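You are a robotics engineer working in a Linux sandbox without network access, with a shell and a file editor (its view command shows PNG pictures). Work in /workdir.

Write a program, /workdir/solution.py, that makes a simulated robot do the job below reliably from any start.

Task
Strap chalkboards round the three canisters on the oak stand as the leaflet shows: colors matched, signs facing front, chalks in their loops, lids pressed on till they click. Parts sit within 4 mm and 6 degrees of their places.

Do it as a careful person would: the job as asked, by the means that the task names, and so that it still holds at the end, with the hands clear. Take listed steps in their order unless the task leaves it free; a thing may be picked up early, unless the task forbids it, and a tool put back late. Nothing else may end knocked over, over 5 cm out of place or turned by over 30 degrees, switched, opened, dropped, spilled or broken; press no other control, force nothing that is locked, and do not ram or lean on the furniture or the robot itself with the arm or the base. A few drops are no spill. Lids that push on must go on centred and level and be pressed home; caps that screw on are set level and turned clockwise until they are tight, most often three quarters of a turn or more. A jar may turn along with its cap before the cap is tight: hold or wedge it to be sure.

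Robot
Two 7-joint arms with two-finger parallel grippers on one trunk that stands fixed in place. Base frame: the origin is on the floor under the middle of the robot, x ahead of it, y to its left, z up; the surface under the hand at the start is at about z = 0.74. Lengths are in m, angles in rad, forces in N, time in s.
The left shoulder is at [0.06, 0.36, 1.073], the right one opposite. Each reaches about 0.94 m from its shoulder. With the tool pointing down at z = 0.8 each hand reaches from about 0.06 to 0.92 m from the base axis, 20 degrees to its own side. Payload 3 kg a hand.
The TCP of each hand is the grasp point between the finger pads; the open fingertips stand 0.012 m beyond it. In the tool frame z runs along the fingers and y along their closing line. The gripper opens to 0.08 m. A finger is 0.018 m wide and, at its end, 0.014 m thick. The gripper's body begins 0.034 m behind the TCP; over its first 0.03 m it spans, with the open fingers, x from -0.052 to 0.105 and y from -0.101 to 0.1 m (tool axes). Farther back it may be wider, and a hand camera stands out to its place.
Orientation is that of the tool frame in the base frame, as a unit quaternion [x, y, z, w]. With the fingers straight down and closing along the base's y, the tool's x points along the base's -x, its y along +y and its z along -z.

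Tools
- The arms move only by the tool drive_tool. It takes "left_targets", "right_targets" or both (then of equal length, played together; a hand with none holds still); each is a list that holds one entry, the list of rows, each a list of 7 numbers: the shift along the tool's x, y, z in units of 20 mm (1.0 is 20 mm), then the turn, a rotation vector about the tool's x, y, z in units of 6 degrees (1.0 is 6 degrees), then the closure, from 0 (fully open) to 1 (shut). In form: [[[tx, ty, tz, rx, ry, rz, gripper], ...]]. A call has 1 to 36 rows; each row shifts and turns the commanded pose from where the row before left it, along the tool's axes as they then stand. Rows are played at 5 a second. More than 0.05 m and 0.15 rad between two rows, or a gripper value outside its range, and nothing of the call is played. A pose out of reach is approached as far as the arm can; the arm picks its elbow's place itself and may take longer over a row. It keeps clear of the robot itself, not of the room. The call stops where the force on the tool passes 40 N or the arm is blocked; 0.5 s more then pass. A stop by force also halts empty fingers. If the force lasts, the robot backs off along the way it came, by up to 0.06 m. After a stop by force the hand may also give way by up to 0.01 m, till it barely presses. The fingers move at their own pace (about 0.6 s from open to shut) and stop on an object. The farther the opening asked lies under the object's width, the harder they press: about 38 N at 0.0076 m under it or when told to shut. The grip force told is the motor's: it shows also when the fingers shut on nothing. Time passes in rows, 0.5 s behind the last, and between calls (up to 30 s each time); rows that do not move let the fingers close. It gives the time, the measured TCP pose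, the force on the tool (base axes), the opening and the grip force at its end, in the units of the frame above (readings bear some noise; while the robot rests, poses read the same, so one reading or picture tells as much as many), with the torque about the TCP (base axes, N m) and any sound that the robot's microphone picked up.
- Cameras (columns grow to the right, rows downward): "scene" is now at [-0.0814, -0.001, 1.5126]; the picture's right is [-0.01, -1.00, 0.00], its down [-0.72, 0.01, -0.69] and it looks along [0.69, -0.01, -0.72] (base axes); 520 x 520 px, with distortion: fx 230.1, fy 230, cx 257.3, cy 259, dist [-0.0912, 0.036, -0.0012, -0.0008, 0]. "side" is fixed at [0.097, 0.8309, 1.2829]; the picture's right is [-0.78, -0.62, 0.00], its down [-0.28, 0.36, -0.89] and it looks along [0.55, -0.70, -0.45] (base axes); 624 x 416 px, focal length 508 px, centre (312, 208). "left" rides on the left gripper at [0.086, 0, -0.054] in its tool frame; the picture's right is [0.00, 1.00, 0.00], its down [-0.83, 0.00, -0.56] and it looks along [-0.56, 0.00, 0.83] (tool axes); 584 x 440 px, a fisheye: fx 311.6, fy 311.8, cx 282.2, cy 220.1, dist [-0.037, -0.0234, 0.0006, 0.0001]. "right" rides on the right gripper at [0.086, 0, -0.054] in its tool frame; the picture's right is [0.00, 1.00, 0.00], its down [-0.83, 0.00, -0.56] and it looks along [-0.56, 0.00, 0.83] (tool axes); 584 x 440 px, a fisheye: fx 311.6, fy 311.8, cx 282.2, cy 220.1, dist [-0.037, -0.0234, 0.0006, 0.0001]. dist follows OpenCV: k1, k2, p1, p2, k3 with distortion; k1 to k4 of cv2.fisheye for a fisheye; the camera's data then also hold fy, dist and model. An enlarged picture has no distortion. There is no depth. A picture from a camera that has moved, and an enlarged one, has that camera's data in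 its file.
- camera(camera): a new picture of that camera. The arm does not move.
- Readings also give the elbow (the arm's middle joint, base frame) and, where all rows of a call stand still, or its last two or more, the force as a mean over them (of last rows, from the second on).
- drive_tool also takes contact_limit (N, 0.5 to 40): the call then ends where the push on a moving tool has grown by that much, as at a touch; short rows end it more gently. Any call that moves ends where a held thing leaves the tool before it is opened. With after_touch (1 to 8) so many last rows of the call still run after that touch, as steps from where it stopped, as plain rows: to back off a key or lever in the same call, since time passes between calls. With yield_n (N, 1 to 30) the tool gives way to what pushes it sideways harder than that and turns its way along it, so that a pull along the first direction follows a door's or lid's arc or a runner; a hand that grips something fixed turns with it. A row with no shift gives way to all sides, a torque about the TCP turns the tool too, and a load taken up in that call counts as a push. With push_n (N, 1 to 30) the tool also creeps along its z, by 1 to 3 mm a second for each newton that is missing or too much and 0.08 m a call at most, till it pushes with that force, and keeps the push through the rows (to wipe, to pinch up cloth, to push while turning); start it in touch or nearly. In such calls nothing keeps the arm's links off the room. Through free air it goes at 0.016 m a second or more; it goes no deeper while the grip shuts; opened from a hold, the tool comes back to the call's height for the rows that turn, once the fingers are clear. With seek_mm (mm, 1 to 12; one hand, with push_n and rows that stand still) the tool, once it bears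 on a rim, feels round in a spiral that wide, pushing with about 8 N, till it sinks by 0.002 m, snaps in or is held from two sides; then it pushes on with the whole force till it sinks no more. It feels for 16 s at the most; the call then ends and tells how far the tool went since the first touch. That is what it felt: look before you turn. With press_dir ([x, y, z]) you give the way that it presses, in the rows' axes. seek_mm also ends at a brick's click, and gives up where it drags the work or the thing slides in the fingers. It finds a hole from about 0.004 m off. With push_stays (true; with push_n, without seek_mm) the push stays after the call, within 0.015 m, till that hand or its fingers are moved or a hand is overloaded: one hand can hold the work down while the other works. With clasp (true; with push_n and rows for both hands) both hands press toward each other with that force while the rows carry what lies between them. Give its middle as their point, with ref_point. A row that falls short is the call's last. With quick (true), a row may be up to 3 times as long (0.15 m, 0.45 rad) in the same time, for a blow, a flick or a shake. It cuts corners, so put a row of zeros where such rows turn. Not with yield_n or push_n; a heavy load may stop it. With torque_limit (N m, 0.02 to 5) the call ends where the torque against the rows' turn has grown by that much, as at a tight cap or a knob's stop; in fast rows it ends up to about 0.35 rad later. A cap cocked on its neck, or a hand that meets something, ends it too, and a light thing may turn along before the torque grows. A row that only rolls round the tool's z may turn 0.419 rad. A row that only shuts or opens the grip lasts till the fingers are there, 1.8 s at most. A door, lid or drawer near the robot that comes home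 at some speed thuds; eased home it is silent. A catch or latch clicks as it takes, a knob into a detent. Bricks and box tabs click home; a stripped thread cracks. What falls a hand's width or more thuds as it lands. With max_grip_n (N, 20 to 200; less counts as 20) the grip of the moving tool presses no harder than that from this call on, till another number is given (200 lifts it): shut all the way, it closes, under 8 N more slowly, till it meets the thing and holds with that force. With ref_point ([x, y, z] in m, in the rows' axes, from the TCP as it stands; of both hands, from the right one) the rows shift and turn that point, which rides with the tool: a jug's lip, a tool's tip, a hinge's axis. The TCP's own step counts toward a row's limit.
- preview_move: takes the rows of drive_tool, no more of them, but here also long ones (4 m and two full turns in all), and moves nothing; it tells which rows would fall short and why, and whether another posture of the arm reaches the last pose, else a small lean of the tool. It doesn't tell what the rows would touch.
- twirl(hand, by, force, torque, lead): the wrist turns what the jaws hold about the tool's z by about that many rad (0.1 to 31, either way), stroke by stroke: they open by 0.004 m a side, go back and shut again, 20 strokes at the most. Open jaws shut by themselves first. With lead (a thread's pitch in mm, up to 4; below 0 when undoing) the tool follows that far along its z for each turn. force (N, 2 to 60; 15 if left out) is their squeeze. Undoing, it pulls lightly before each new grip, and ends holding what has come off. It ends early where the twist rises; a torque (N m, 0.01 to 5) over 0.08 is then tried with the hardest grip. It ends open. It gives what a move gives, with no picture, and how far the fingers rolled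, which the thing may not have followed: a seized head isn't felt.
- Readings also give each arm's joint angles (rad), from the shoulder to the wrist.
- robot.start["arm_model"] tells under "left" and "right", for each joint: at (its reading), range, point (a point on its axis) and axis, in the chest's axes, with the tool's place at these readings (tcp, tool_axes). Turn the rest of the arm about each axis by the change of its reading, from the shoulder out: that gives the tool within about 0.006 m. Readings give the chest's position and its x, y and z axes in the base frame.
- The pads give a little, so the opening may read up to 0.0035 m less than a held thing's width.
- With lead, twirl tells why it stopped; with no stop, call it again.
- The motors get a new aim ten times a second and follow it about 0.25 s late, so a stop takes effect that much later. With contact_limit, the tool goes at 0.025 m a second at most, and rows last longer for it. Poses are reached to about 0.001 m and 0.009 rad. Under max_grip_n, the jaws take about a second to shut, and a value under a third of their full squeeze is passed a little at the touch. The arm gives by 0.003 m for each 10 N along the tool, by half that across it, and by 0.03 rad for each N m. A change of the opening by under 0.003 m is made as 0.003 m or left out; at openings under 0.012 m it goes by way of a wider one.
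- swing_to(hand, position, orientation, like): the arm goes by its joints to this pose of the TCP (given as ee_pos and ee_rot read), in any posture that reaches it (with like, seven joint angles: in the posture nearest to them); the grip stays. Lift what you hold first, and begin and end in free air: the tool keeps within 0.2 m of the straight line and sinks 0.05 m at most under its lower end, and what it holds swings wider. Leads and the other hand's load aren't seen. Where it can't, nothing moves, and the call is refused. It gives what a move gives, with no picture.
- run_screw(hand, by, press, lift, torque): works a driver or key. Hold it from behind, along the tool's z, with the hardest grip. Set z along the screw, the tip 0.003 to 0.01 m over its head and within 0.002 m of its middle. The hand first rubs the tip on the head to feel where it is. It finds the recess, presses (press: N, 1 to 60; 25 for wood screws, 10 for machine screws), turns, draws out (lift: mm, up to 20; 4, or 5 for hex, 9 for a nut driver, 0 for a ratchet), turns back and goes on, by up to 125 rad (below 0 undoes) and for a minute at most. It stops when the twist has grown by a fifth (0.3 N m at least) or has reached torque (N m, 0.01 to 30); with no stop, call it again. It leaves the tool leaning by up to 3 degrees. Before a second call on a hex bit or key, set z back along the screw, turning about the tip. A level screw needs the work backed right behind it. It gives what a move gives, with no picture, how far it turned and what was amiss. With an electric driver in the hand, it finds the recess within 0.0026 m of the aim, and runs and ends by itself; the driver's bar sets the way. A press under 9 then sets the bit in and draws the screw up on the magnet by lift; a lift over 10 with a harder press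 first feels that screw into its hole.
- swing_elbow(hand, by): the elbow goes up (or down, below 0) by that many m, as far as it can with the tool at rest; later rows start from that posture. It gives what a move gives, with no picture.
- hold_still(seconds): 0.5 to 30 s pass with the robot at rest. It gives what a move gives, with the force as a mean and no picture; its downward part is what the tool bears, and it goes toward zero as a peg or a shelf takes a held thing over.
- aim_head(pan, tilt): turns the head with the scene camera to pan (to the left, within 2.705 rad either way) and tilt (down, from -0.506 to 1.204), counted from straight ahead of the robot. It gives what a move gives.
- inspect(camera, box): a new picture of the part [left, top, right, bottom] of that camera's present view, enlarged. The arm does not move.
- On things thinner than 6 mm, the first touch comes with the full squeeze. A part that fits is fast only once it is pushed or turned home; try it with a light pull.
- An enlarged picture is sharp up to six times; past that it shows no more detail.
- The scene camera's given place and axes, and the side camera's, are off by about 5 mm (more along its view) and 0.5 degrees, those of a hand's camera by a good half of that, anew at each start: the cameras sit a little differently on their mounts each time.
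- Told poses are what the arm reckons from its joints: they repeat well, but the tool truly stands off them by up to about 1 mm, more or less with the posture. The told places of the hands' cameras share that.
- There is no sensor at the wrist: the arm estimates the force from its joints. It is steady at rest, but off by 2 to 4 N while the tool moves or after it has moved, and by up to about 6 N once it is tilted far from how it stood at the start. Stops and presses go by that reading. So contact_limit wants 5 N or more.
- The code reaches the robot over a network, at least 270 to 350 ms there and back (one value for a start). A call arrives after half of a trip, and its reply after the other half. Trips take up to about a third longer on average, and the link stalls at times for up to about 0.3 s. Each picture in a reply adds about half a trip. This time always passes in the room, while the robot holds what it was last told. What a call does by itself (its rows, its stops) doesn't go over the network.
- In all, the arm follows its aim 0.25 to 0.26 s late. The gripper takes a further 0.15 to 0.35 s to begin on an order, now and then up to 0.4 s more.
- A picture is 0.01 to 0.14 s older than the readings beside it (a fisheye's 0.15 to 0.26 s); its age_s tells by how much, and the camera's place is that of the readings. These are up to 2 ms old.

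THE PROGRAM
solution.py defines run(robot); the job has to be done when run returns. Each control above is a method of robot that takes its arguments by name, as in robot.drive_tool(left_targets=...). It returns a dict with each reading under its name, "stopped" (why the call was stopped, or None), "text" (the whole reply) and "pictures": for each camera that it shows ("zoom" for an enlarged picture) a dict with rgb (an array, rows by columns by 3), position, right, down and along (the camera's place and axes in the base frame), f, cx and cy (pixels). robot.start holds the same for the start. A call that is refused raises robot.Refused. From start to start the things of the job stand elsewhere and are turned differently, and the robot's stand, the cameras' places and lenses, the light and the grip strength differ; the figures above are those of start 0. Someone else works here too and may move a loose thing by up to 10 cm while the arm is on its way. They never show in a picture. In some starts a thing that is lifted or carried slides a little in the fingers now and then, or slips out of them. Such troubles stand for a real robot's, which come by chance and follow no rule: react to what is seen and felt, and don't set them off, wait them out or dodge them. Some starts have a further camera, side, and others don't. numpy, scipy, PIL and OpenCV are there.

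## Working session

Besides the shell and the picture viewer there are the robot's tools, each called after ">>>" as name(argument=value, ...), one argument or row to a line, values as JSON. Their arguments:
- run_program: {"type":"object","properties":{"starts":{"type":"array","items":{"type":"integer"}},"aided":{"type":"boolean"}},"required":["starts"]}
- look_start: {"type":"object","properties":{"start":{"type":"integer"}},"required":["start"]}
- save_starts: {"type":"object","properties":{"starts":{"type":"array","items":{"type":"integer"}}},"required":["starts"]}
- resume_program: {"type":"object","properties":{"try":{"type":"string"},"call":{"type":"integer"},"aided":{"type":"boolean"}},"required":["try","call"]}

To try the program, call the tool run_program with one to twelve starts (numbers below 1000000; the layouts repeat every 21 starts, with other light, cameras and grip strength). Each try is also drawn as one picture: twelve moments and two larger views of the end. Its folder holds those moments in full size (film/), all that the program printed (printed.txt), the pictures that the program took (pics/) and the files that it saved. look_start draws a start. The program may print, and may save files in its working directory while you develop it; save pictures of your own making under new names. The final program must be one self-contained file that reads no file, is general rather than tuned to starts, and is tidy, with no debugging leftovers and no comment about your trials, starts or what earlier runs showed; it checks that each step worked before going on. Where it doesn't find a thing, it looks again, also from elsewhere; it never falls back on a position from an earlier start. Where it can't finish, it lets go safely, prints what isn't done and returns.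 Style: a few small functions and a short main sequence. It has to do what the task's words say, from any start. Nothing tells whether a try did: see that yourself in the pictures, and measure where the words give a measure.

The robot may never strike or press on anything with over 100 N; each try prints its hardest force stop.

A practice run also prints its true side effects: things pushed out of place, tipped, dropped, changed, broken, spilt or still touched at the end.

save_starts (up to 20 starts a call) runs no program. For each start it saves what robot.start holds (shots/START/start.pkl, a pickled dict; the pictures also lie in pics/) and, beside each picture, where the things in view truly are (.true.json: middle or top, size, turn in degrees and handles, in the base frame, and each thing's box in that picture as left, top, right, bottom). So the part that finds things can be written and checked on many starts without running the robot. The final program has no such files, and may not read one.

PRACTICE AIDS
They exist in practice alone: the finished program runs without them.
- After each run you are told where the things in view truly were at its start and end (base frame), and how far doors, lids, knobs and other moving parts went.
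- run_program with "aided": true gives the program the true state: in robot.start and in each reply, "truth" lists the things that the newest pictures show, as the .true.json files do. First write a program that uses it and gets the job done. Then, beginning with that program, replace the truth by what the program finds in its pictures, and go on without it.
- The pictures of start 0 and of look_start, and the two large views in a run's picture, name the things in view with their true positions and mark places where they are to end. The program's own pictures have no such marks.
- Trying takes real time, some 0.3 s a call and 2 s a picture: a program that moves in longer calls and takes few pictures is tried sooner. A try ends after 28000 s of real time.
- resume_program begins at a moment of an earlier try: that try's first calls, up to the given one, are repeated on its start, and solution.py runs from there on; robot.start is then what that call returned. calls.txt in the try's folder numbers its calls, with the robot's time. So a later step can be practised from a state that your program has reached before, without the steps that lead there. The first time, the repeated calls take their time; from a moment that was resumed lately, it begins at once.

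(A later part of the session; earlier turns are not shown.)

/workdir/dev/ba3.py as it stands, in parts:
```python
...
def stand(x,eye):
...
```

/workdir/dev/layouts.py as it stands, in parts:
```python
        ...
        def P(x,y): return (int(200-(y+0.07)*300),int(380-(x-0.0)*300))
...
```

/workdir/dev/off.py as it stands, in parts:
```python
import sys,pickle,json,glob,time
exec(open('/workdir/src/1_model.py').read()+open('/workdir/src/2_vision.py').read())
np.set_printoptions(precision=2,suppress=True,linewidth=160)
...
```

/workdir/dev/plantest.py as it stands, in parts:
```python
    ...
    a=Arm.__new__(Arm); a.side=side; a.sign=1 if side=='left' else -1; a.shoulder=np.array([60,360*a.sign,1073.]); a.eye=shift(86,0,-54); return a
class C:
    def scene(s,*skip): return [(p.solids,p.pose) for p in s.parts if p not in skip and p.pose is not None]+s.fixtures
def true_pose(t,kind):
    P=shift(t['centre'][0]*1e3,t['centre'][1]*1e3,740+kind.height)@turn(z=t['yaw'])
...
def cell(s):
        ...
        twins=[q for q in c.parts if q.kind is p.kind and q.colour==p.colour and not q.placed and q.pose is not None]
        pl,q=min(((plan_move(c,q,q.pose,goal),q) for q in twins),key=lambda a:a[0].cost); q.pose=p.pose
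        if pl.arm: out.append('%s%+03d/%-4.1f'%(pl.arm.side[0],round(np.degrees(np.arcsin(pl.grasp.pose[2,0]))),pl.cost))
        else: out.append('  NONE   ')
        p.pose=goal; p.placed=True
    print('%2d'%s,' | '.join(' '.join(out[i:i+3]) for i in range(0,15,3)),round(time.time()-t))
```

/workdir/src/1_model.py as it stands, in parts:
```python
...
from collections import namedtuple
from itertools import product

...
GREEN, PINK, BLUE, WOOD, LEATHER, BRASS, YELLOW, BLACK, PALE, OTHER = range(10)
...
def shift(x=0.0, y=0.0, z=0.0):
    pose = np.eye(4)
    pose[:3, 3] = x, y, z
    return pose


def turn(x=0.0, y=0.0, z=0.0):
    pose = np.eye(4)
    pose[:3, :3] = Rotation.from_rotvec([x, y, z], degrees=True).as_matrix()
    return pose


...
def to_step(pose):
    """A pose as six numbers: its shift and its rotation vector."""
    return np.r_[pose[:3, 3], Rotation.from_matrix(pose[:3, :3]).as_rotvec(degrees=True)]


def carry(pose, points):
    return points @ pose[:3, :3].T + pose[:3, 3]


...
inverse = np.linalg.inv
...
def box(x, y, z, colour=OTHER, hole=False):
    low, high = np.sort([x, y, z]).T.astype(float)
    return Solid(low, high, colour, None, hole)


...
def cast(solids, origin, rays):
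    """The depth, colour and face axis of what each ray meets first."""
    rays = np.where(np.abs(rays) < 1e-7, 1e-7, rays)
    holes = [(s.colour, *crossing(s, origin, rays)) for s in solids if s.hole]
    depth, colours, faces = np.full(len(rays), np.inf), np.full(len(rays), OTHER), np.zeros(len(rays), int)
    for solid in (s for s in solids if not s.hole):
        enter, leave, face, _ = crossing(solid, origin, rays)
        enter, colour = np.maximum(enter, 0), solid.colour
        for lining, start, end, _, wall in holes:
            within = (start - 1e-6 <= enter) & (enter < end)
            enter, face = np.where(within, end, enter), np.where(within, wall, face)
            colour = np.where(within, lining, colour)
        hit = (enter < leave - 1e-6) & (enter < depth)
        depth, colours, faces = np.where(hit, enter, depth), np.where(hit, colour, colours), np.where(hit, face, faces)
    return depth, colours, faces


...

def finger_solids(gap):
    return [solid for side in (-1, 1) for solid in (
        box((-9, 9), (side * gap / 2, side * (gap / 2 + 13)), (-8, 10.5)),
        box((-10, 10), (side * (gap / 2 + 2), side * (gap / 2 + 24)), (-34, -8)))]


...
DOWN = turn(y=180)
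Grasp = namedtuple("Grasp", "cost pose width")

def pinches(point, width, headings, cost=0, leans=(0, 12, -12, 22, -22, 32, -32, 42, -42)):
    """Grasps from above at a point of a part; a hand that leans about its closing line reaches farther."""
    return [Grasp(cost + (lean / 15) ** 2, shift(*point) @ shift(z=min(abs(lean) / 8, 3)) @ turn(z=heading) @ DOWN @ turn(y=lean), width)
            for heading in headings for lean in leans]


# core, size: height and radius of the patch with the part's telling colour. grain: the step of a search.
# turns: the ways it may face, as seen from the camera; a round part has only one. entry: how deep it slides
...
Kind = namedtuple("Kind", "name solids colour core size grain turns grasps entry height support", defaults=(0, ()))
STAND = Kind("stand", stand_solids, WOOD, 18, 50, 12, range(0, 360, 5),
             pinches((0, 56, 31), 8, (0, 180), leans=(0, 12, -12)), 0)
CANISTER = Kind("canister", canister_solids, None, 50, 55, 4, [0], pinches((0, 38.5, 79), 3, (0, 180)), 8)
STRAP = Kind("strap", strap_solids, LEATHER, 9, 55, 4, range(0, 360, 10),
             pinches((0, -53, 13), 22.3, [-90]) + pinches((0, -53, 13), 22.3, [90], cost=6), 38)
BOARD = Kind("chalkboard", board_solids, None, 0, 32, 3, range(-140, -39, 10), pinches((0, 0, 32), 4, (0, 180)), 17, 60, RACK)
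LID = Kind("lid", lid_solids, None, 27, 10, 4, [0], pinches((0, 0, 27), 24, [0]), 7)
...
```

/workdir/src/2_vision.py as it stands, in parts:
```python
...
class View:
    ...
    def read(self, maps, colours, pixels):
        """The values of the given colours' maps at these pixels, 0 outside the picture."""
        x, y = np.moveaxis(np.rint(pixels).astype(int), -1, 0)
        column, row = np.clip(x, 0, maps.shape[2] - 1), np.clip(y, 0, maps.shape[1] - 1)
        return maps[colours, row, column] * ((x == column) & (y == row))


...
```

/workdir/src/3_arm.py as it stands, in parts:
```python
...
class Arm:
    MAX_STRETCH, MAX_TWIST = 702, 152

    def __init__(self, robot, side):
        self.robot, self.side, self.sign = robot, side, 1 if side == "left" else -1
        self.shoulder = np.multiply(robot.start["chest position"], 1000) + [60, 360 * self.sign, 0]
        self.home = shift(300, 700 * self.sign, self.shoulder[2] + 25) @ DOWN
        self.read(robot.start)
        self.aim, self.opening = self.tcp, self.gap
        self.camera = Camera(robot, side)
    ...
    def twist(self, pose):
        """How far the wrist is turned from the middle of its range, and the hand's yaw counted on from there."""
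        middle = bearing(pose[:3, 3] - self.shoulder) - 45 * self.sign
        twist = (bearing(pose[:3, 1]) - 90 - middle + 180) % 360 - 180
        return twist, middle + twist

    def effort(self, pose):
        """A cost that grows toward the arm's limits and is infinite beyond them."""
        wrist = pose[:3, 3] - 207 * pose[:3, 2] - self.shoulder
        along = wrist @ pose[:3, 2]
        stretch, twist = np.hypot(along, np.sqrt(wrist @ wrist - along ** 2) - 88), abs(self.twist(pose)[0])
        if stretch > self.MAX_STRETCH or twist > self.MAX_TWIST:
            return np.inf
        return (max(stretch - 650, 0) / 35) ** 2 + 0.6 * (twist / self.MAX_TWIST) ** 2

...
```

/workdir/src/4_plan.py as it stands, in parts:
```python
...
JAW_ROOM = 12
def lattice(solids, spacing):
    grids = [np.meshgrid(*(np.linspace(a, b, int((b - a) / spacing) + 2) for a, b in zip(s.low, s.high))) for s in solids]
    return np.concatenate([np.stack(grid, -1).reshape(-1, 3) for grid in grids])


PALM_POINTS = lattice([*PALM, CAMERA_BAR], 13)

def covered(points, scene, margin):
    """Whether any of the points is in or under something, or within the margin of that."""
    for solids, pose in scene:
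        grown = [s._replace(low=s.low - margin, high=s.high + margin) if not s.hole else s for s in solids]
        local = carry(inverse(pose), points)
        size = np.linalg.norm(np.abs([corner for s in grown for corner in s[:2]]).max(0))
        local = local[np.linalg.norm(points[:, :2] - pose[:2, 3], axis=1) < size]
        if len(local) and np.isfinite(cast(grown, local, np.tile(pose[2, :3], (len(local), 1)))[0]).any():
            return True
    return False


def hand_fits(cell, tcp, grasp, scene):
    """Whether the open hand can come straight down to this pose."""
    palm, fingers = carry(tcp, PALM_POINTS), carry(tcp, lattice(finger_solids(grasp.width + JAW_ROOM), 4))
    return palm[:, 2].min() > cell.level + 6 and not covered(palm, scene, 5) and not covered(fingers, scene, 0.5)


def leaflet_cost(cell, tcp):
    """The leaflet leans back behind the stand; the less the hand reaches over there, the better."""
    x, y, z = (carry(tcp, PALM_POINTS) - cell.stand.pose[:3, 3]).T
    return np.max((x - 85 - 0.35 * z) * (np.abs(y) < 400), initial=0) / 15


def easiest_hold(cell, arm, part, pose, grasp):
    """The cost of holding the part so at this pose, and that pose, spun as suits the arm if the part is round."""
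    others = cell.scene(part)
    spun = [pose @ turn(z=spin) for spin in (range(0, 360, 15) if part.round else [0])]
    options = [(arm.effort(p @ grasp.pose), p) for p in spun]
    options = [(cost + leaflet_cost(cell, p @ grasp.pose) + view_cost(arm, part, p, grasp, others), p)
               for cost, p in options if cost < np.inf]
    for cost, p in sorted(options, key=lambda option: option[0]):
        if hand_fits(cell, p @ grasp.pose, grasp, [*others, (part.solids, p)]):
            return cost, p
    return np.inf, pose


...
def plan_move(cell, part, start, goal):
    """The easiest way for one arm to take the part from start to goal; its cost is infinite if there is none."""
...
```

```bash
cd /workdir; python3 - <<'E'
m=open('src/1_model.py').read()
m=m.replace("        enter, colour = np.maximum(enter, 0), solid.colour\n","        colour = solid.colour\n").replace("hit = (enter < leave - 1e-6) & (enter < depth)","hit = (enter < leave - 1e-6) & (leave > 0) & (enter < depth)")
m=m.replace('''pinches((0, -53, 13), 22.3, [-90]) + pinches((0, -53, 13), 22.3, [90], cost=6), 38)''','''pinches((0, -53, 13), 22.3, [-90]) + pinches((54.5, 0, 13), 16.8, [0], cost=1.5)
             + pinches((0, -53, 13), 22.3, [90], cost=8) + pinches((54.5, 0, 13), 16.8, [180], cost=9), 38)''')
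open('src/1_model.py','w').write(m)
p=open('src/4_plan.py').read()
a=p.index('def covered'); b=p.index('def hand_fits')
p=p[:a]+'''def covered(points, scene, margin):
    """Whether any of the points is in or under something, or within the margin of that."""
    for solids, pose in scene:
        grown = [s._replace(high=s.high + [0, 0, margin]) if s.hole else s._replace(low=s.low - margin, high=s.high + margin)
                 for s in solids]
        size = np.linalg.norm(np.abs([corner for s in grown for corner in s[:2]]).max(0))
        above = carry(inverse(pose), points[np.linalg.norm(points[:, :2] - pose[:2, 3], axis=1) < size] + [0, 0, 300])
        if len(above) and (cast(grown, above, np.tile(-pose[2, :3], (len(above), 1)))[0] < 300).any():
            return True
    return False


'''+p[b:]
p+='''

def free_spots(cell, part):
    """Places on the bare table, clear of everything else, those nearest to the farther shoulder first."""
    x, y = cell.stand.pose[:2, 3]
    spots = np.array(list(product(np.arange(x - 400, x + 30, 25), np.arange(y - 600, y + 600, 25), [cell.level])))
    disc = lattice([box((-66, 66), (-66, 66), (0, 0))], 10)
    disc, others = disc[np.linalg.norm(disc, axis=1) < 68], cell.scene(part)
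    far = np.max([np.linalg.norm(spots - arm.shoulder, axis=1) for arm in cell.arms], 0)
    return (spot for spot in spots[far.argsort()] if cell.bare(spot + disc) and not covered(spot + disc, others, 5))


def plan_part(cell, part, goal):
    """The next move for a part: straight to its goal or, if that is much harder, first to a place on the table."""
    direct = plan_move(cell, part, part.pose, goal)
    best, cost, tried = direct, direct.cost, []
    for spot in free_spots(cell, part) if cost > 7 and not part.kind.support else ():
        if all(np.linalg.norm(spot - other) > 45 for other in tried):
            tried.append(spot)
            stop = shift(*(spot - goal[:3, 3])) @ goal
            onward = plan_move(cell, part, stop, goal)
            first = plan_move(cell, part, part.pose, stop) if onward.cost + 4 < cost else direct
            if first.cost + onward.cost + 4 < cost:
                best, cost = first, first.cost + onward.cost + 4
        if len(tried) >= (10 if cost == np.inf else 3):
            break
    return best, best is direct
'''
open('src/4_plan.py','w').write(p)
t=open('dev/plantest.py').read()
t=t.replace("class C:\n","class C:\n    def bare(s,P): return P[:,0].min()>s.front and abs(P[:,1]-s.mid).max()<580\n")
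t=t.replace("    return c\n","    c.front=min(p.pose[0,3] for p in c.parts if p.pose is not None)-65; c.mid=c.stand.pose[1,3]-30\n    return c\n")
a=t.index("        pl,q=min"); b=t.index("        p.pose=goal; p.placed")
t=t[:a]+'''        q=min(twins,key=lambda q:plan_move(c,q,q.pose,goal).cost) if len(twins)>1 else p; q.pose,p.pose=p.pose,q.pose
        o=''
        for k in range(3):
            pl,direct=plan_part(c,p,goal)
            o+=('%s%+03d%s/%.1f'%(pl.arm.side[0],round(np.degrees(np.arcsin(pl.grasp.pose[2,0]))),'L' if pl.grasp.width==16.8 else '',pl.cost)) if pl.arm else 'NONE'
            if direct: break
            p.pose=pl.goal; o+='>'
        out.append(o)
'''+t[b:]
open('dev/plantest.py','w').write(t)
E
python3 dev/plantest.py $(seq 0 9) > /tmp/p1 & python3 dev/plantest.py $(seq 10 19) > /tmp/p2; wait; cat /tmp/p1 /tmp/p2 | cut -d'|' -f1,2,4
```

```text
 0 l+00/0.0 l-22/4.8 l-12/2.8 | NONE r+12/1.4 r+12/3.4 | l+22/5.7 l-12/0.9 l-22/3.3 
 1 l+00/0.1 l-12/0.9 r-22/3.1 | NONE r+12/1.5 NONE | l-12/1.6 l-12/1.6 l-22/4.0 
 2 r-12/0.8 l-22/3.6>r+00/0.0 r+00/0.0 | r+00/1.1 r+00/0.8 r+00L/2.4 | l-22/3.6 r-22/3.6 l+00/0.0>r+00/0.0 
 3 l+00/0.0 l+00/0.0 r+00/0.0 | r+12/1.7 r+00/0.8 r+12/3.5 | l+00/0.1 l-12/0.6 l-12/1.9 
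 4 l+00/0.0 l-12/2.0 r+00/0.0 | r+12/1.3 r+12/5.6 r+00L/2.3 | l-12/0.7 l-22/2.8 l+00/0.0>r+00/0.0 
 5 l+00/0.4 l-22/3.1 r+00/0.0 | r+12/2.0 r+00/0.9 r+00/12.3 | l-12/2.4 l-22/3.7 l+00/0.0>r-12/0.6 
 6 l+00/0.0 l+00/0.3 r+00/0.0 | r+00/0.7 r+00/8.2 r+12/10.9 | l-12/3.6 l-12/0.9 l-22/3.2 
 7 l+00/0.1 l-12/1.5 r-22/2.8 | NONE r+12/2.4 r+12/1.5 | l-22/4.2 l-22/2.5 l+12/2.6>r-12/1.8 
 8 r+00/0.0 l-22/3.6 r+00/0.0 | r+00L/2.1 r+00L/2.4 r+00L/6.9 | l-22/7.2 r+00/0.1 r+32/6.8 
 9 l+00/0.0 l-12/1.9 r+00/0.0 | r+00/0.8 r+00L/2.3 r+12L/9.7 | l-12/3.5 l-12/1.2 l+00/0.0>r+00/0.0 
10 l+00/0.6 l-22/3.3 r+00/0.3 | r+12/2.8 r+00/1.3 r+12/4.6 | l-12/1.1 l-22/3.9 l+00/0.0>r-12/1.2 
11 r+00/0.3 l-22/3.1 r+00/0.0 | r+00/0.7 r+00L/2.2 r+22/18.2>r+00/0.6 | l-12/0.8 r-22/3.0 l+00/0.0>r+00/0.0 
12 l+00/0.0 l+00/0.0 r+00/0.0 | r+00/1.0 r+12/3.2 r+00L/2.5 | l+00/0.6 l-12/0.6 l-22/2.7 
13 l-22/3.0 NONE r+00/0.1 | r+12/1.4 r+00L/4.3 r-12/10.2 | l-22/4.6 r-22/3.5 l+00/0.0>r-12/0.7 
14 l+00/0.0 l-12/0.8 r+00/0.2 | r+12/1.8 r+00/0.8 r+12/4.8 | l-12/1.0 l-12/1.4 l+32/6.7 
15 l+00/0.0 l-12/1.5 r+00/0.0 | r+00/0.7 r+00/0.8 r+12/1.7 | l-12/0.8 l-12/2.4 l+00/0.0>r+00/0.0 
16 l-12/1.3 l-32/7.1 r+00/0.1 | r+12/2.4 r+00/8.2 r+00L/2.6 | l-12/2.2 l+32/6.3 l+00/0.0>r-12/0.8 
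17 r-12/0.7 NONE r+00/0.0 | r+00/1.1 r+12/3.4 r+00/8.2 | l-12/1.9 l-22/3.5 l+00/0.0>r+00/0.0 
18 l+00/0.0 l-12/0.7 r-12/1.1 | r+12/2.5 r+00/0.7 r+12/7.8 | l-12/0.6 l+00/0.3 l-12/2.0 
19 l+00/0.0 l-22/2.3 r+00/0.0 | r+00/0.8 r+00/0.9 r-12/17.1 | l-12/3.7 l-22/2.5 l+00/0.0>r+00/0.1 
```

```bash
cd /workdir; cat > /tmp/t3.py <<'E'
__name__='x'
exec(open('/workdir/dev/plantest.py').read())
def st(a,pose):
    w=pose[:3,3]-207*pose[:3,2]-a.shoulder; al=w@pose[:3,2]; return np.hypot(al,np.sqrt(w@w-al**2)-88)
for s in (13,17,16,10):
    c=cell(s); p=c.parts[2]; print(s,p.pose[:3,3],c.stand.pose[:3,3])
    for lean in(0,12,22,32,42,52):
        g=pinches((0,38.5,79),3,(0,180),leans=(lean,-lean))
        print('  ',lean,min((round(st(c.arms[0],p.pose@turn(z=z)@x.pose)),z) for x in g for z in range(0,360,15)))
for s in (0,1,7):
    c=cell(s); print(s,c.stand.pose[:3,3],[to_step(p.pose)[[0,1,5]].round() for p in c.parts[4:7]])
    for p in c.parts[1:4]: p.pose=p.host.pose@p.seat
    p=c.parts[4]; goal=p.host.pose@p.seat
    print([ (np.round(sp[:2]),round(plan_move(c,p,shift(*(sp-goal[:3,3]))@goal,goal).cost,1),round(plan_move(c,p,p.pose,shift(*(sp-goal[:3,3]))@goal).cost,1)) for sp,_ in zip(free_spots(c,p),range(8))])
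E
python3 /tmp/t3.py
```

```text
13 [944. 153. 740.] [ 828. -139.  740.]
   0 (783, 165)
   12 (766, 120)
   22 (743, 225)
   32 (724, 105)
   42 (711, 105)
   52 (704, 105)
17 [920. 148. 740.] [ 752. -135.  740.]
   0 (761, 180)
   12 (744, 135)
   22 (721, 240)
   32 (702, 120)
   42 (689, 120)
   52 (683, 120)
16 [914. 178. 740.] [811. -85. 740.]
   0 (748, 180)
   12 (731, 135)
   22 (709, 120)
   32 (690, 120)
   42 (677, 240)
   52 (670, 120)
10 [860. 250. 740.] [813. -48. 740.]
   0 (683, 180)
   12 (666, 135)
   22 (644, 120)
   32 (625, 120)
   42 (613, 120)
   52 (607, 120)
0 [781.  20. 740.] [array([ 706., -430.,  -79.]), array([ 739., -283.,  -77.]), array([ 877., -283.,  -96.])]
[(array([556., 320.]), np.float64(0.8), inf), (array([ 556., -330.]), inf, np.float64(2.3)), (array([581., 320.]), np.float64(0.8), inf), (array([ 581., -330.]), inf, np.float64(2.3)), (array([631., 295.]), inf, inf), (array([ 556., -355.]), inf, np.float64(2.3)), (array([606., 320.]), np.float64(0.8), inf), (array([ 606., -330.]), inf, np.float64(2.3))]
1 [800.  19. 740.] [array([ 643., -376., -102.]), array([ 791., -300., -102.]), array([ 940., -263., -121.])]
[(array([ 675., -231.]), inf, np.float64(2.6)), (array([600., 319.]), np.float64(0.9), inf), (array([ 675., -256.]), inf, np.float64(2.6)), (array([ 600., -331.]), inf, np.float64(2.5)), (array([625., 319.]), np.float64(0.9), inf), (array([ 650., -306.]), inf, np.float64(1.4)), (array([ 625., -331.]), inf, np.float64(2.5)), (array([ 600., -356.]), inf, np.float64(0.8))]
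7 [823.  36. 740.] [array([ 640., -432.,  -78.]), array([ 692., -235.,  -94.]), array([ 844., -291.,  -76.])]
[(array([ 698., -114.]), inf, np.float64(2.4)), (array([573., 311.]), np.float64(0.8), inf), (array([598., 311.]), np.float64(0.8), inf), (array([623., 311.]), np.float64(0.8), inf), (array([ 573., -364.]), inf, np.float64(2.2)), (array([648., 311.]), np.float64(1.4), inf), (array([ 623., -339.]), inf, np.float64(2.2)), (array([ 598., -364.]), inf, np.float64(2.2))]
```

```bash
cd /workdir; python3 - <<'E'
m=open('src/1_model.py').read()
a=m.index('def pinches'); b=m.index('# core, size')
m=m[:a]+'''def pinches(point, width, headings, cost=0, back=(0, 0), leans=(0, 12, 22, 32, 42)):
    """Grasps from above at a point of a part. A hand that leans about its closing line reaches farther;
    it then holds a little higher and farther back, to keep the fingers' corners clear."""
    return [Grasp(cost + (lean / 15) ** 2, shift(*np.add(point, min(abs(lean) / 7, 4) * np.array([*back, 0.75])))
                  @ turn(z=heading) @ DOWN @ turn(y=lean), width)
            for heading in headings for lean in sorted({*leans, *np.negative(leans)})]


'''+m[b:]
m=m.replace('leans=(0, 12, -12)','leans=(0, 12)')
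m=m.replace('''pinches((0, -53, 13), 22.3, [-90]) + pinches((54.5, 0, 13), 16.8, [0], cost=1.5)
             + pinches((0, -53, 13), 22.3, [90], cost=8) + pinches((54.5, 0, 13), 16.8, [180], cost=9), 38)''','''pinches((0, -53, 13), 22.3, [-90], 0, (0, -1)) + pinches((54.5, 0, 13), 16.8, [0], 1.5, (1, 0))
             + pinches((0, -53, 13), 22.3, [90], 8, (0, -1)) + pinches((54.5, 0, 13), 16.8, [180], 9, (1, 0)), 38)''')
open('src/1_model.py','w').write(m)
a=open('src/3_arm.py').read()
a=a.replace("MAX_STRETCH, MAX_TWIST = 702, 152","MAX_STRETCH, MAX_TWIST = 714, 152").replace("(max(stretch - 650, 0) / 35) ** 2 +","(max(stretch - 650, 0) / 38) ** 3 +")
open('src/3_arm.py','w').write(a)
p=open('src/4_plan.py').read()
a=p.index('def free_spots')
p=p[:a]+'''def free_spots(cell, part):
    """Places on the bare table, clear of everything else, those nearest to the farther shoulder first."""
    x, y = cell.stand.pose[:2, 3]
    spots = np.array(list(product(np.arange(x - 400, x + 30, 20), np.arange(y - 600, y + 600, 20), [cell.level])))
    disc = lattice([box((-66, 66), (-66, 66), (0, 0))], 10)
    disc, others, given = disc[np.linalg.norm(disc, axis=1) < 68], cell.scene(part), []
    far = np.max([np.linalg.norm(spots - arm.shoulder, axis=1) for arm in cell.arms], 0)
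    for spot in spots[far.argsort()]:
        if all(np.linalg.norm(spot - other) > 45 for other in given):
            if cell.bare(spot + disc) and not covered(spot + disc, others, 5):
                given.append(spot)
                yield spot


def stops(cell, part, goal):
    """Where a part can be set down to be taken anew: on the table or in the empty place of one like it."""
    spots = () if part.kind.support else free_spots(cell, part)
    on_table = ((shift(*(spot - goal[:3, 3])) @ goal, None) for spot in spots)
    yield from islice(on_table, 3)
    yield from ((twin.host.pose @ twin.seat, twin.host) for twin in cell.twins(part) if twin is not part)
    yield from islice(on_table, 8)


def plan_part(cell, part, goal):
    """The next move for a part: straight to its goal or, if that is much harder, to a stop on the way.
    Gives the plan and what the part is set on, which is None for the table."""
    best, host = plan_move(cell, part, part.pose, goal), part.host
    cost = best.cost
    for index, (stop, base) in enumerate(stops(cell, part, goal) if cost > 7 else ()):
        if index > 4 and cost < np.inf:
            break
        onward = plan_move(cell, part, stop, goal).cost + 4
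        if onward < cost:
            first = plan_move(cell, part, part.pose, stop)
            if first.cost + onward < cost:
                best, host, cost = first, base, first.cost + onward
    return best, host
'''
open('src/4_plan.py','w').write(p)
t=open('dev/plantest.py').read()
t=t.replace("class C:\n","class C:\n    def twins(s,p): return [q for q in s.parts if q.kind is p.kind and q.colour==p.colour and not q.placed]\n")
t=t.replace("if direct: break","if direct is p.host: break").replace("o+='>'","o+='>' if direct is None else '>>'")
open('dev/plantest.py','w').write(t)
E
sed -i 's/^from itertools import product/from itertools import islice, product/' src/1_model.py
python3 dev/plantest.py $(seq 0 9) > /tmp/p1 & python3 dev/plantest.py $(seq 10 19) > /tmp/p2; wait; cat /tmp/p1 /tmp/p2 | cut -d'|' -f1,2,4
```

```text
 0 l+00/0.0 l-22/4.6 l-22/2.6 | r+22/4.7 r+12/3.2 r+00L/2.3>r+00/0.7 | l+22/5.8 l-12/0.7 l-22/3.1 
 1 l+00/0.0 l-12/0.8 r-22/2.9 | r+12/1.3>>l+00/1.0 r+12/1.4 NONE | l-12/1.3 l-12/1.3 l-22/4.0 
 2 r-12/0.7 l-22/3.5>r+00/0.1 r+00/0.0 | r+00/0.9 r+00/0.8 r+00L/2.3 | l-22/3.5 r-22/3.5 l+00/0.0>r+00/0.0 
 3 l+00/0.0 l+00/0.0 r+00/0.0 | r+12/1.4 r+00/0.8 r+12/3.3 | l+00/0.0 l+00/0.5 l-12/1.7 
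 4 l+00/0.0 l-12/1.9 r+00/0.0 | r+12/1.3 r+12L/3.0 r+12/5.3 | l-12/0.6 l-22/2.5 l+00/0.0>r+00/0.0 
 5 l+00/0.2 l-22/2.9 r+00/0.0 | r+12/1.7 r+00/0.8 r+00/12.4 | l-12/2.1 l-22/3.6 l+00/0.0>r+00/0.3 
 6 l+00/0.0 l+00/0.1 r+00/0.0 | r+00/0.6 r+00/8.2 r+22/9.9 | l-12/3.6 l-12/0.7 l-22/3.0 
 7 l+00/0.0 l-12/1.3 r-22/2.5 | r+12/2.6>l+00/0.7 r+00L/2.2>r+12/2.2 r+00/1.1 | l-22/4.5 l-22/2.3 l+00/0.0>r-22/3.2 
 8 r+00/0.0 l-22/3.5 r+00/0.0 | r+00L/2.1 r+00L/2.4 r+00L/6.9 | l-22/6.9 r+00/0.0 r+32/6.8 
 9 l+00/0.0 l-12/1.8 r+00/0.0 | r+00/0.8 r+00L/2.3 r+12L/9.6 | l-12/3.5 l-12/1.0 l+00/0.0>r+00/0.0 
10 l+00/0.3 l-22/3.1 r+00/0.2 | r+12/2.5 r+00/1.1 r+22/3.8 | l-12/0.9 l-22/4.0 l+00/0.0>r-22/2.4 
11 r+00/0.1 l-22/2.9 r+00/0.0 | r+00/0.7 r+00L/2.2 r+32/18.6>r+00/0.6 | l-12/0.7 r-22/2.8 l+00/0.0>r+00/0.0 
12 l+00/0.0 l+00/0.0 r+00/0.0 | r+00/0.8 r+12/3.1 r+00L/2.5 | l+00/0.6 l+00/0.4 l-22/2.5 
13 l-22/2.8 NONE r+00/0.0 | r+00/1.9 r+00L/4.6 r-12/10.0 | l-22/4.2 r-22/3.3 l+00/0.0>r-12/0.7 
14 l+00/0.0 l-12/0.7 r+00/0.1 | r+12/1.5 r+00/0.8 r+12/4.4 | l-12/0.9 l-12/1.2 l+32/6.7 
15 l+00/0.0 l-12/1.2 r+00/0.0 | r+00/0.7 r+00/0.8 r+12/1.6 | l-12/0.7 l-22/2.3 l+00/0.0>r+00/0.0 
16 l-12/1.1 l-32/6.8 r+00/0.1 | r+12/2.1 r+00L/2.3>>r+00/0.7 r+00L/2.5 | l-12/2.2 l+32/6.2 l+00/0.0>r-12/0.7 
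17 r+00/0.6 l-32/11.1 r+00/0.0 | r+00/0.9 r+12/3.3 r+00/8.2 | l-12/1.8 l-22/3.4 l+00/0.0>r+00/0.0 
18 l+00/0.0 l-12/0.7 r-12/0.9 | r+12/2.2 r+00/0.7 r+22/7.2 | l+00/0.5 l+00/0.1 l-12/1.9 
19 l+00/0.0 l-22/2.2 r+00/0.0 | r+00/0.8 r+00/0.9 r-22/16.4 | l-12/3.5 l-22/2.3 l+00/0.0>r+00/0.1 
```

```bash
cd /workdir; python3 - <<'E'
m=open('src/1_model.py').read()
m=m.replace('''def finger_solids(gap):
    return [solid for side in (-1, 1) for solid in (
        box((-9, 9), (side * gap / 2, side * (gap / 2 + 13)), (-8, 10.5)),
        box((-10, 10), (side * (gap / 2 + 2), side * (gap / 2 + 24)), (-34, -8)))]
''','''def finger_solids(gap, travel=0):
    """The fingers at this gap, with the room that they sweep as it grows by travel."""
    inner, outer = gap / 2, (gap + travel) / 2
    return [solid for side in (-1, 1) for solid in (
        box((-9, 9), (side * inner, side * (outer + 13)), (-8, 10.5)),
        box((-10, 10), (side * (inner + 2), side * (outer + 24)), (-34, -8)))]
''')
m=m.replace("pinches((0, 38.5, 79)","pinches((0, 38.5, 82)")
a=m.index('# core, size')
m=m[:a]+'''def strap_grasps():
    """By the buckle or the loop, best with the camera over the ring; by the band only to move it on the table."""
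    by_band = [grasp._replace(pose=turn(z=spot) @ grasp.pose) for spot in (30, 60, 90, 120, 150, 225, -30, -60)
               for grasp in pinches((0, 42.6, 13), 3.3, (0, 180), 4, leans=(0, 22))]
    return [*pinches((0, -53, 13), 22.3, [-90], 0, (0, -1)), *pinches((0, -53, 13), 22.3, [90], 8, (0, -1)),
            *pinches((54.5, 0, 13), 16.8, [0], 1.5, (1, 0)), *pinches((54.5, 0, 13), 16.8, [180], 9, (1, 0)), *by_band]


'''+m[a:]
a=m.index('STRAP = Kind'); b=m.index('BOARD = Kind')
m=m[:a]+'STRAP = Kind("strap", strap_solids, LEATHER, 9, 55, 4, range(0, 360, 10), strap_grasps(), 38)\n'+m[b:]
open('src/1_model.py','w').write(m)
p=open('src/4_plan.py').read()
a=p.index('def hand_fits'); b=p.index('def leaflet_cost')
p=p[:a]+'''def hand_fits(cell, part, pose, grasp, others):
    """Whether the open hand can come straight down on the part at this pose, and shut."""
    palm, opened, shutting = (carry(pose @ grasp.pose, points) for points in (
        PALM_POINTS, lattice(finger_solids(grasp.width + JAW_ROOM), 4), lattice(finger_solids(grasp.width, JAW_ROOM), 4)))
    own = [(part.solids, pose)]
    return palm[:, 2].min() > cell.level + 6 and not (
        covered(palm, others + own, 4.5) or covered(shutting, others, 0.5) or covered(opened, own, 0))


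'''+p[b:]
p=p.replace("hand_fits(cell, p @ grasp.pose, grasp, [*others, (part.solids, p)])","hand_fits(cell, part, p, grasp, others)")
open('src/4_plan.py','w').write(p)
t=open('dev/plantest.py').read()
t=t.replace("'L' if pl.grasp.width==16.8 else ''","{16.8:'L',3.3:'W'}.get(pl.grasp.width,'')")
open('dev/plantest.py','w').write(t)
E
python3 dev/plantest.py $(seq 0 9) > /tmp/p1 & python3 dev/plantest.py $(seq 10 19) > /tmp/p2; wait; cat /tmp/p1 /tmp/p2 
```

```text
 0 l+00/0.0 l-22/4.5 l-22/2.6 | r+22/4.7 r+12/3.2 r+00L/2.3>r+00/0.7 | l+00/0.0 l+00/0.0 r+00/0.0 | l+22/5.8 l-12/0.7 l-22/3.1 | l-12/0.7 r-12/0.7 r+00/0.0 8
 1 l+00/0.0 l-12/0.8 r-22/2.9 | r+12/1.3>>l+00/1.0 r+12/1.4 NONE | l+00/0.0 l+00/0.2 r+00/0.0 | l-12/1.3 l-12/1.3 l-22/4.0 | l-12/0.7 r-12/0.9 r+00/0.0 13
 2 r-12/0.7 l-22/3.4>r+00/0.1 r+00/0.0 | r+00/0.9 r+00/0.8 r+00L/2.3 | r+00/0.1 r+00/0.0 r+00/0.0 | l-22/3.5 r-22/3.5 l+00/0.0>r+00/0.0 | r-12/0.6 r+00/0.0 r+00/0.0 7
 3 l+00/0.0 l+00/0.0 r+00/0.0 | r+12/1.4 r+00/0.8 r+12/3.3 | l+00/0.0 r+00/0.0 r+00/0.0 | l+00/0.0 l+00/0.5 l-12/1.7 | l+00/0.2 r+00/0.0 r+00/0.0 5
 4 l+00/0.0 l-12/1.9 r+00/0.0 | r+12/1.3 r+12L/3.0 r+12/5.3 | l+00/0.0 r+00/0.0 r+00/0.0 | l-12/0.6 l-22/2.5 l+00/0.0>r+00/0.0 | r-12/0.7 r+00/0.0 r+00/0.0 7
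 5 l+00/0.2 l-22/2.9 r+00/0.0 | r+12/1.7 r+00/0.8 r+00W/5.3>r+00/0.6 | l+00/0.5 r+00/0.0 r+00/0.0 | l-12/2.1 l-22/3.6 l+00/0.0>r+00/0.3 | r-12/2.2 r-12/0.7 r+00/0.1 9
 6 l+00/0.0 l+00/0.1 r+00/0.0 | r+00/0.6 r+00/8.2 r+22/9.9 | l+00/0.0 r+00/0.0 r+00/0.0 | l-12/3.6 l-12/0.7 l-22/3.0 | r+00/0.1 r+00/0.0 r+00/0.0 11
 7 l+00/0.0 l-12/1.3 r-22/2.5 | r+12/2.6>l+00/0.7 r+00L/2.2>r+12/2.2 r+00/1.1 | l+00/0.0 l-12/0.8 r+00/0.3 | l-22/4.5 l-22/2.3 l+00/0.0>r-22/3.2 | l-12/0.9 r-22/2.6 r-12/0.9 10
 8 r+00/0.0 l-22/3.4 r+00/0.0 | r+00L/2.1 r+00L/2.4 r+00L/6.9 | r+00/0.1 r+00/0.1 r+00/0.1 | l-22/6.9 r+00/0.0 r+32/6.8 | r+00/0.0 r+00/0.0 r+00/0.0 4
 9 l+00/0.0 l-12/1.7 r+00/0.0 | r+00/0.8 r+00L/2.3 r+12L/9.6 | l+00/0.0 r+00/0.0 r+00/0.1 | l-12/3.5 l-12/1.0 l+00/0.0>r+00/0.0 | r+00/0.0 r+00/0.0 r+00/0.0 9
10 l+00/0.3 l-22/3.1 r+00/0.2 | r+12/2.5 r+00/1.1 r+22/3.8 | l+00/0.0 r+00/0.2 r+00/0.0 | l-12/0.9 l-22/4.0 l+00/0.0>r-22/2.4 | l-22/2.3 r-12/0.8 r+00/0.5 6
11 r+00/0.1 l-22/2.9 r+00/0.0 | r+00/0.7 r+00L/2.2 r+00W/6.2>r+00/0.6 | r+00/0.0 r+00/0.0 r+00/0.0 | l-12/0.7 r-22/2.8 l+00/0.0>r+00/0.0 | r+00/0.5 r+00/0.0 r+00/0.0 8
12 l+00/0.0 l+00/0.0 r+00/0.0 | r+00/0.8 r+12/3.1 r+00L/2.5 | l+00/0.0 r+00/0.0 r+00/0.0 | l+00/0.6 l+00/0.4 l-22/2.5 | l+00/0.0 r+00/0.0 r+00/0.0 5
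13 l-22/2.8 l-42/16.8 r+00/0.0 | r+00/1.9 r+00L/4.6 r-12/10.0 | r+00/0.8 r+00/0.0 r+00/0.0 | l-22/4.2 r-22/3.3 l+00/0.0>r-12/0.7 | r-12/1.3 r-12/0.7 r-12/0.7 11
14 l+00/0.0 l-12/0.7 r+00/0.1 | r+12/1.5 r+00/0.8 r+12/4.4 | l+00/0.0 r+00/0.0 r+00/0.0 | l-12/0.9 l-12/1.2 l+32/6.7 | l-12/0.7 r+00/0.6 r+00/0.0 5
15 l+00/0.0 l-12/1.2 r+00/0.0 | r+00/0.7 r+00/0.8 r+12/1.6 | r+00/0.0 r+00/0.0 r+00/0.0 | l-12/0.7 l-22/2.3 l+00/0.0>r+00/0.0 | r+00/0.2 r+00/0.0 r+00/0.0 5
16 l-12/1.1 l-32/6.7 r+00/0.1 | r+12/2.1 r+00L/2.3>>r+00/0.7 r+00L/2.5 | l+00/0.6 r+00/0.0 r+00/0.0 | l-12/2.2 l+32/6.2 l+00/0.0>r-12/0.7 | r-22/2.3 r-12/0.6 r+00/0.0 9
17 r+00/0.5 l-32/11.0 r+00/0.0 | r+00/0.9 r+12/3.3 r+00/8.2 | r+00/0.1 r+00/0.0 r+00/0.0 | l-12/1.8 l-22/3.4 l+00/0.0>r+00/0.0 | r+00/0.3 r+00/0.0 r+00/0.0 9
18 l+00/0.0 l-12/0.7 r-12/0.9 | r+12/2.2 r+00/0.7 r+22/7.2 | l+00/0.0 l+00/0.0 r+00/0.0 | l+00/0.5 l+00/0.1 l-12/1.9 | l+00/0.0 r+00/0.5 r+00/0.0 7
19 l+00/0.0 l-12/2.2 r+00/0.0 | r+00/0.8 r+00/0.9 r-22/16.4 | r+00/0.0 r+00/0.0 r+00/0.1 | l-12/3.5 l-22/2.3 l+00/0.0>r+00/0.1 | r+00/0.0 r+00/0.0 r+00/0.0 8
```

```bash
cd /workdir; sed -i 's/(0, 180), 4, leans=(0, 22))/(0, 180), 4, leans=(0, 18, 32))/' src/1_model.py; python3 dev/plantest.py 1 6 19 13
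```

```text
 1 l+00/0.0 l-12/0.8 r-22/2.9 | r+12/1.3>>l+00/1.0 r+12/1.4 NONE | l+00/0.0 l+00/0.2 r+00/0.0 | l-12/1.3 l-12/1.3 l-22/4.0 | l-12/0.7 r-12/0.9 r+00/0.0 15
 6 l+00/0.0 l+00/0.1 r+00/0.0 | r+00/0.6 r+00/8.2 r+22/9.9 | l+00/0.0 r+00/0.0 r+00/0.0 | l-12/3.6 l-12/0.7 l-22/3.0 | r+00/0.1 r+00/0.0 r+00/0.0 13
19 l+00/0.0 l-12/2.2 r+00/0.0 | r+00/0.8 r+00/0.9 r-22/16.4 | r+00/0.0 r+00/0.0 r+00/0.1 | l-12/3.5 l-22/2.3 l+00/0.0>r+00/0.1 | r+00/0.0 r+00/0.0 r+00/0.0 10
13 l-22/2.8 l-42/16.8 r+00/0.0 | r+00/1.9 r+00L/4.6 r-12/10.0 | r+00/0.8 r+00/0.0 r+00/0.0 | l-22/4.2 r-22/3.3 l+00/0.0>r-12/0.7 | r-12/1.3 r-12/0.7 r-12/0.7 10
```

```bash
cd /workdir; cat > /tmp/t3.py <<'E'
__name__='x'
exec(open('/workdir/dev/plantest.py').read())
def st(a,pose):
    w=pose[:3,3]-207*pose[:3,2]-a.shoulder; al=w@pose[:3,2]; return np.hypot(al,np.sqrt(w@w-al**2)-88)
c=cell(1)
for p in c.parts[1:4]: p.pose=p.host.pose@p.seat
print([to_step(p.pose)[[0,1,5]].round() for p in c.parts[:7]])
p=c.parts[6]; a=c.arms[1]
for g in STRAP.grasps:
    T=p.pose@g.pose
    if st(a,T)<735:
        palm=carry(T,PALM_POINTS)
        print(g.width,np.round(g.pose[:2,3]),round(np.degrees(np.arcsin(g.pose[2,0]))),round(st(a,T)),round(a.twist(T)[0]),'low',round(palm[:,2].min()),hand_fits(c,p,p.pose,g,c.scene(p)),[q.name for q in c.parts if q.pose is not None and covered(palm,[(q.solids,q.pose)],4.5)])
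E
python3 /tmp/t3.py
```

```text
[array([800.,  19., -97.]), array([810., 135., -97.]), array([796.,  19., -97.]), array([782., -96., -97.]), array([ 643., -376., -102.]), array([ 791., -300., -102.]), array([ 940., -263., -121.])]
22.3 [  0. -55.] 12 735 95 low 779 True []
22.3 [  0. -56.] 22 714 95 low 769 True []
22.3 [  0. -57.] 32 699 95 low 759 False ['stand']
22.3 [  0. -57.] 42 690 95 low 748 False ['stand']
22.3 [  0. -57.] -42 690 -85 low 712 False ['stand']
22.3 [  0. -57.] -32 699 -85 low 731 False ['stand']
22.3 [  0. -56.] -22 714 -85 low 749 False ['stand']
22.3 [  0. -55.] -12 735 -85 low 768 False ['stand']
16.8 [58.  0.] 32 727 -169 low 759 True []
16.8 [58.  0.] 42 721 -169 low 748 True []
16.8 [58.  0.] -42 721 11 low 712 False []
16.8 [58.  0.] -32 727 11 low 731 False []
3.3 [-37. -21.] -32 733 -55 low 731 False []
3.3 [-37. -21.] 32 733 125 low 759 True []
3.3 [-21. -37.] -32 715 -25 low 731 False ['stand', 'strap (pink)']
3.3 [-21. -37.] 32 715 155 low 759 False ['stand']
3.3 [37. 21.] 32 722 130 low 759 True []
3.3 [37. 21.] -32 722 -50 low 731 False ['strap (pink)']
```

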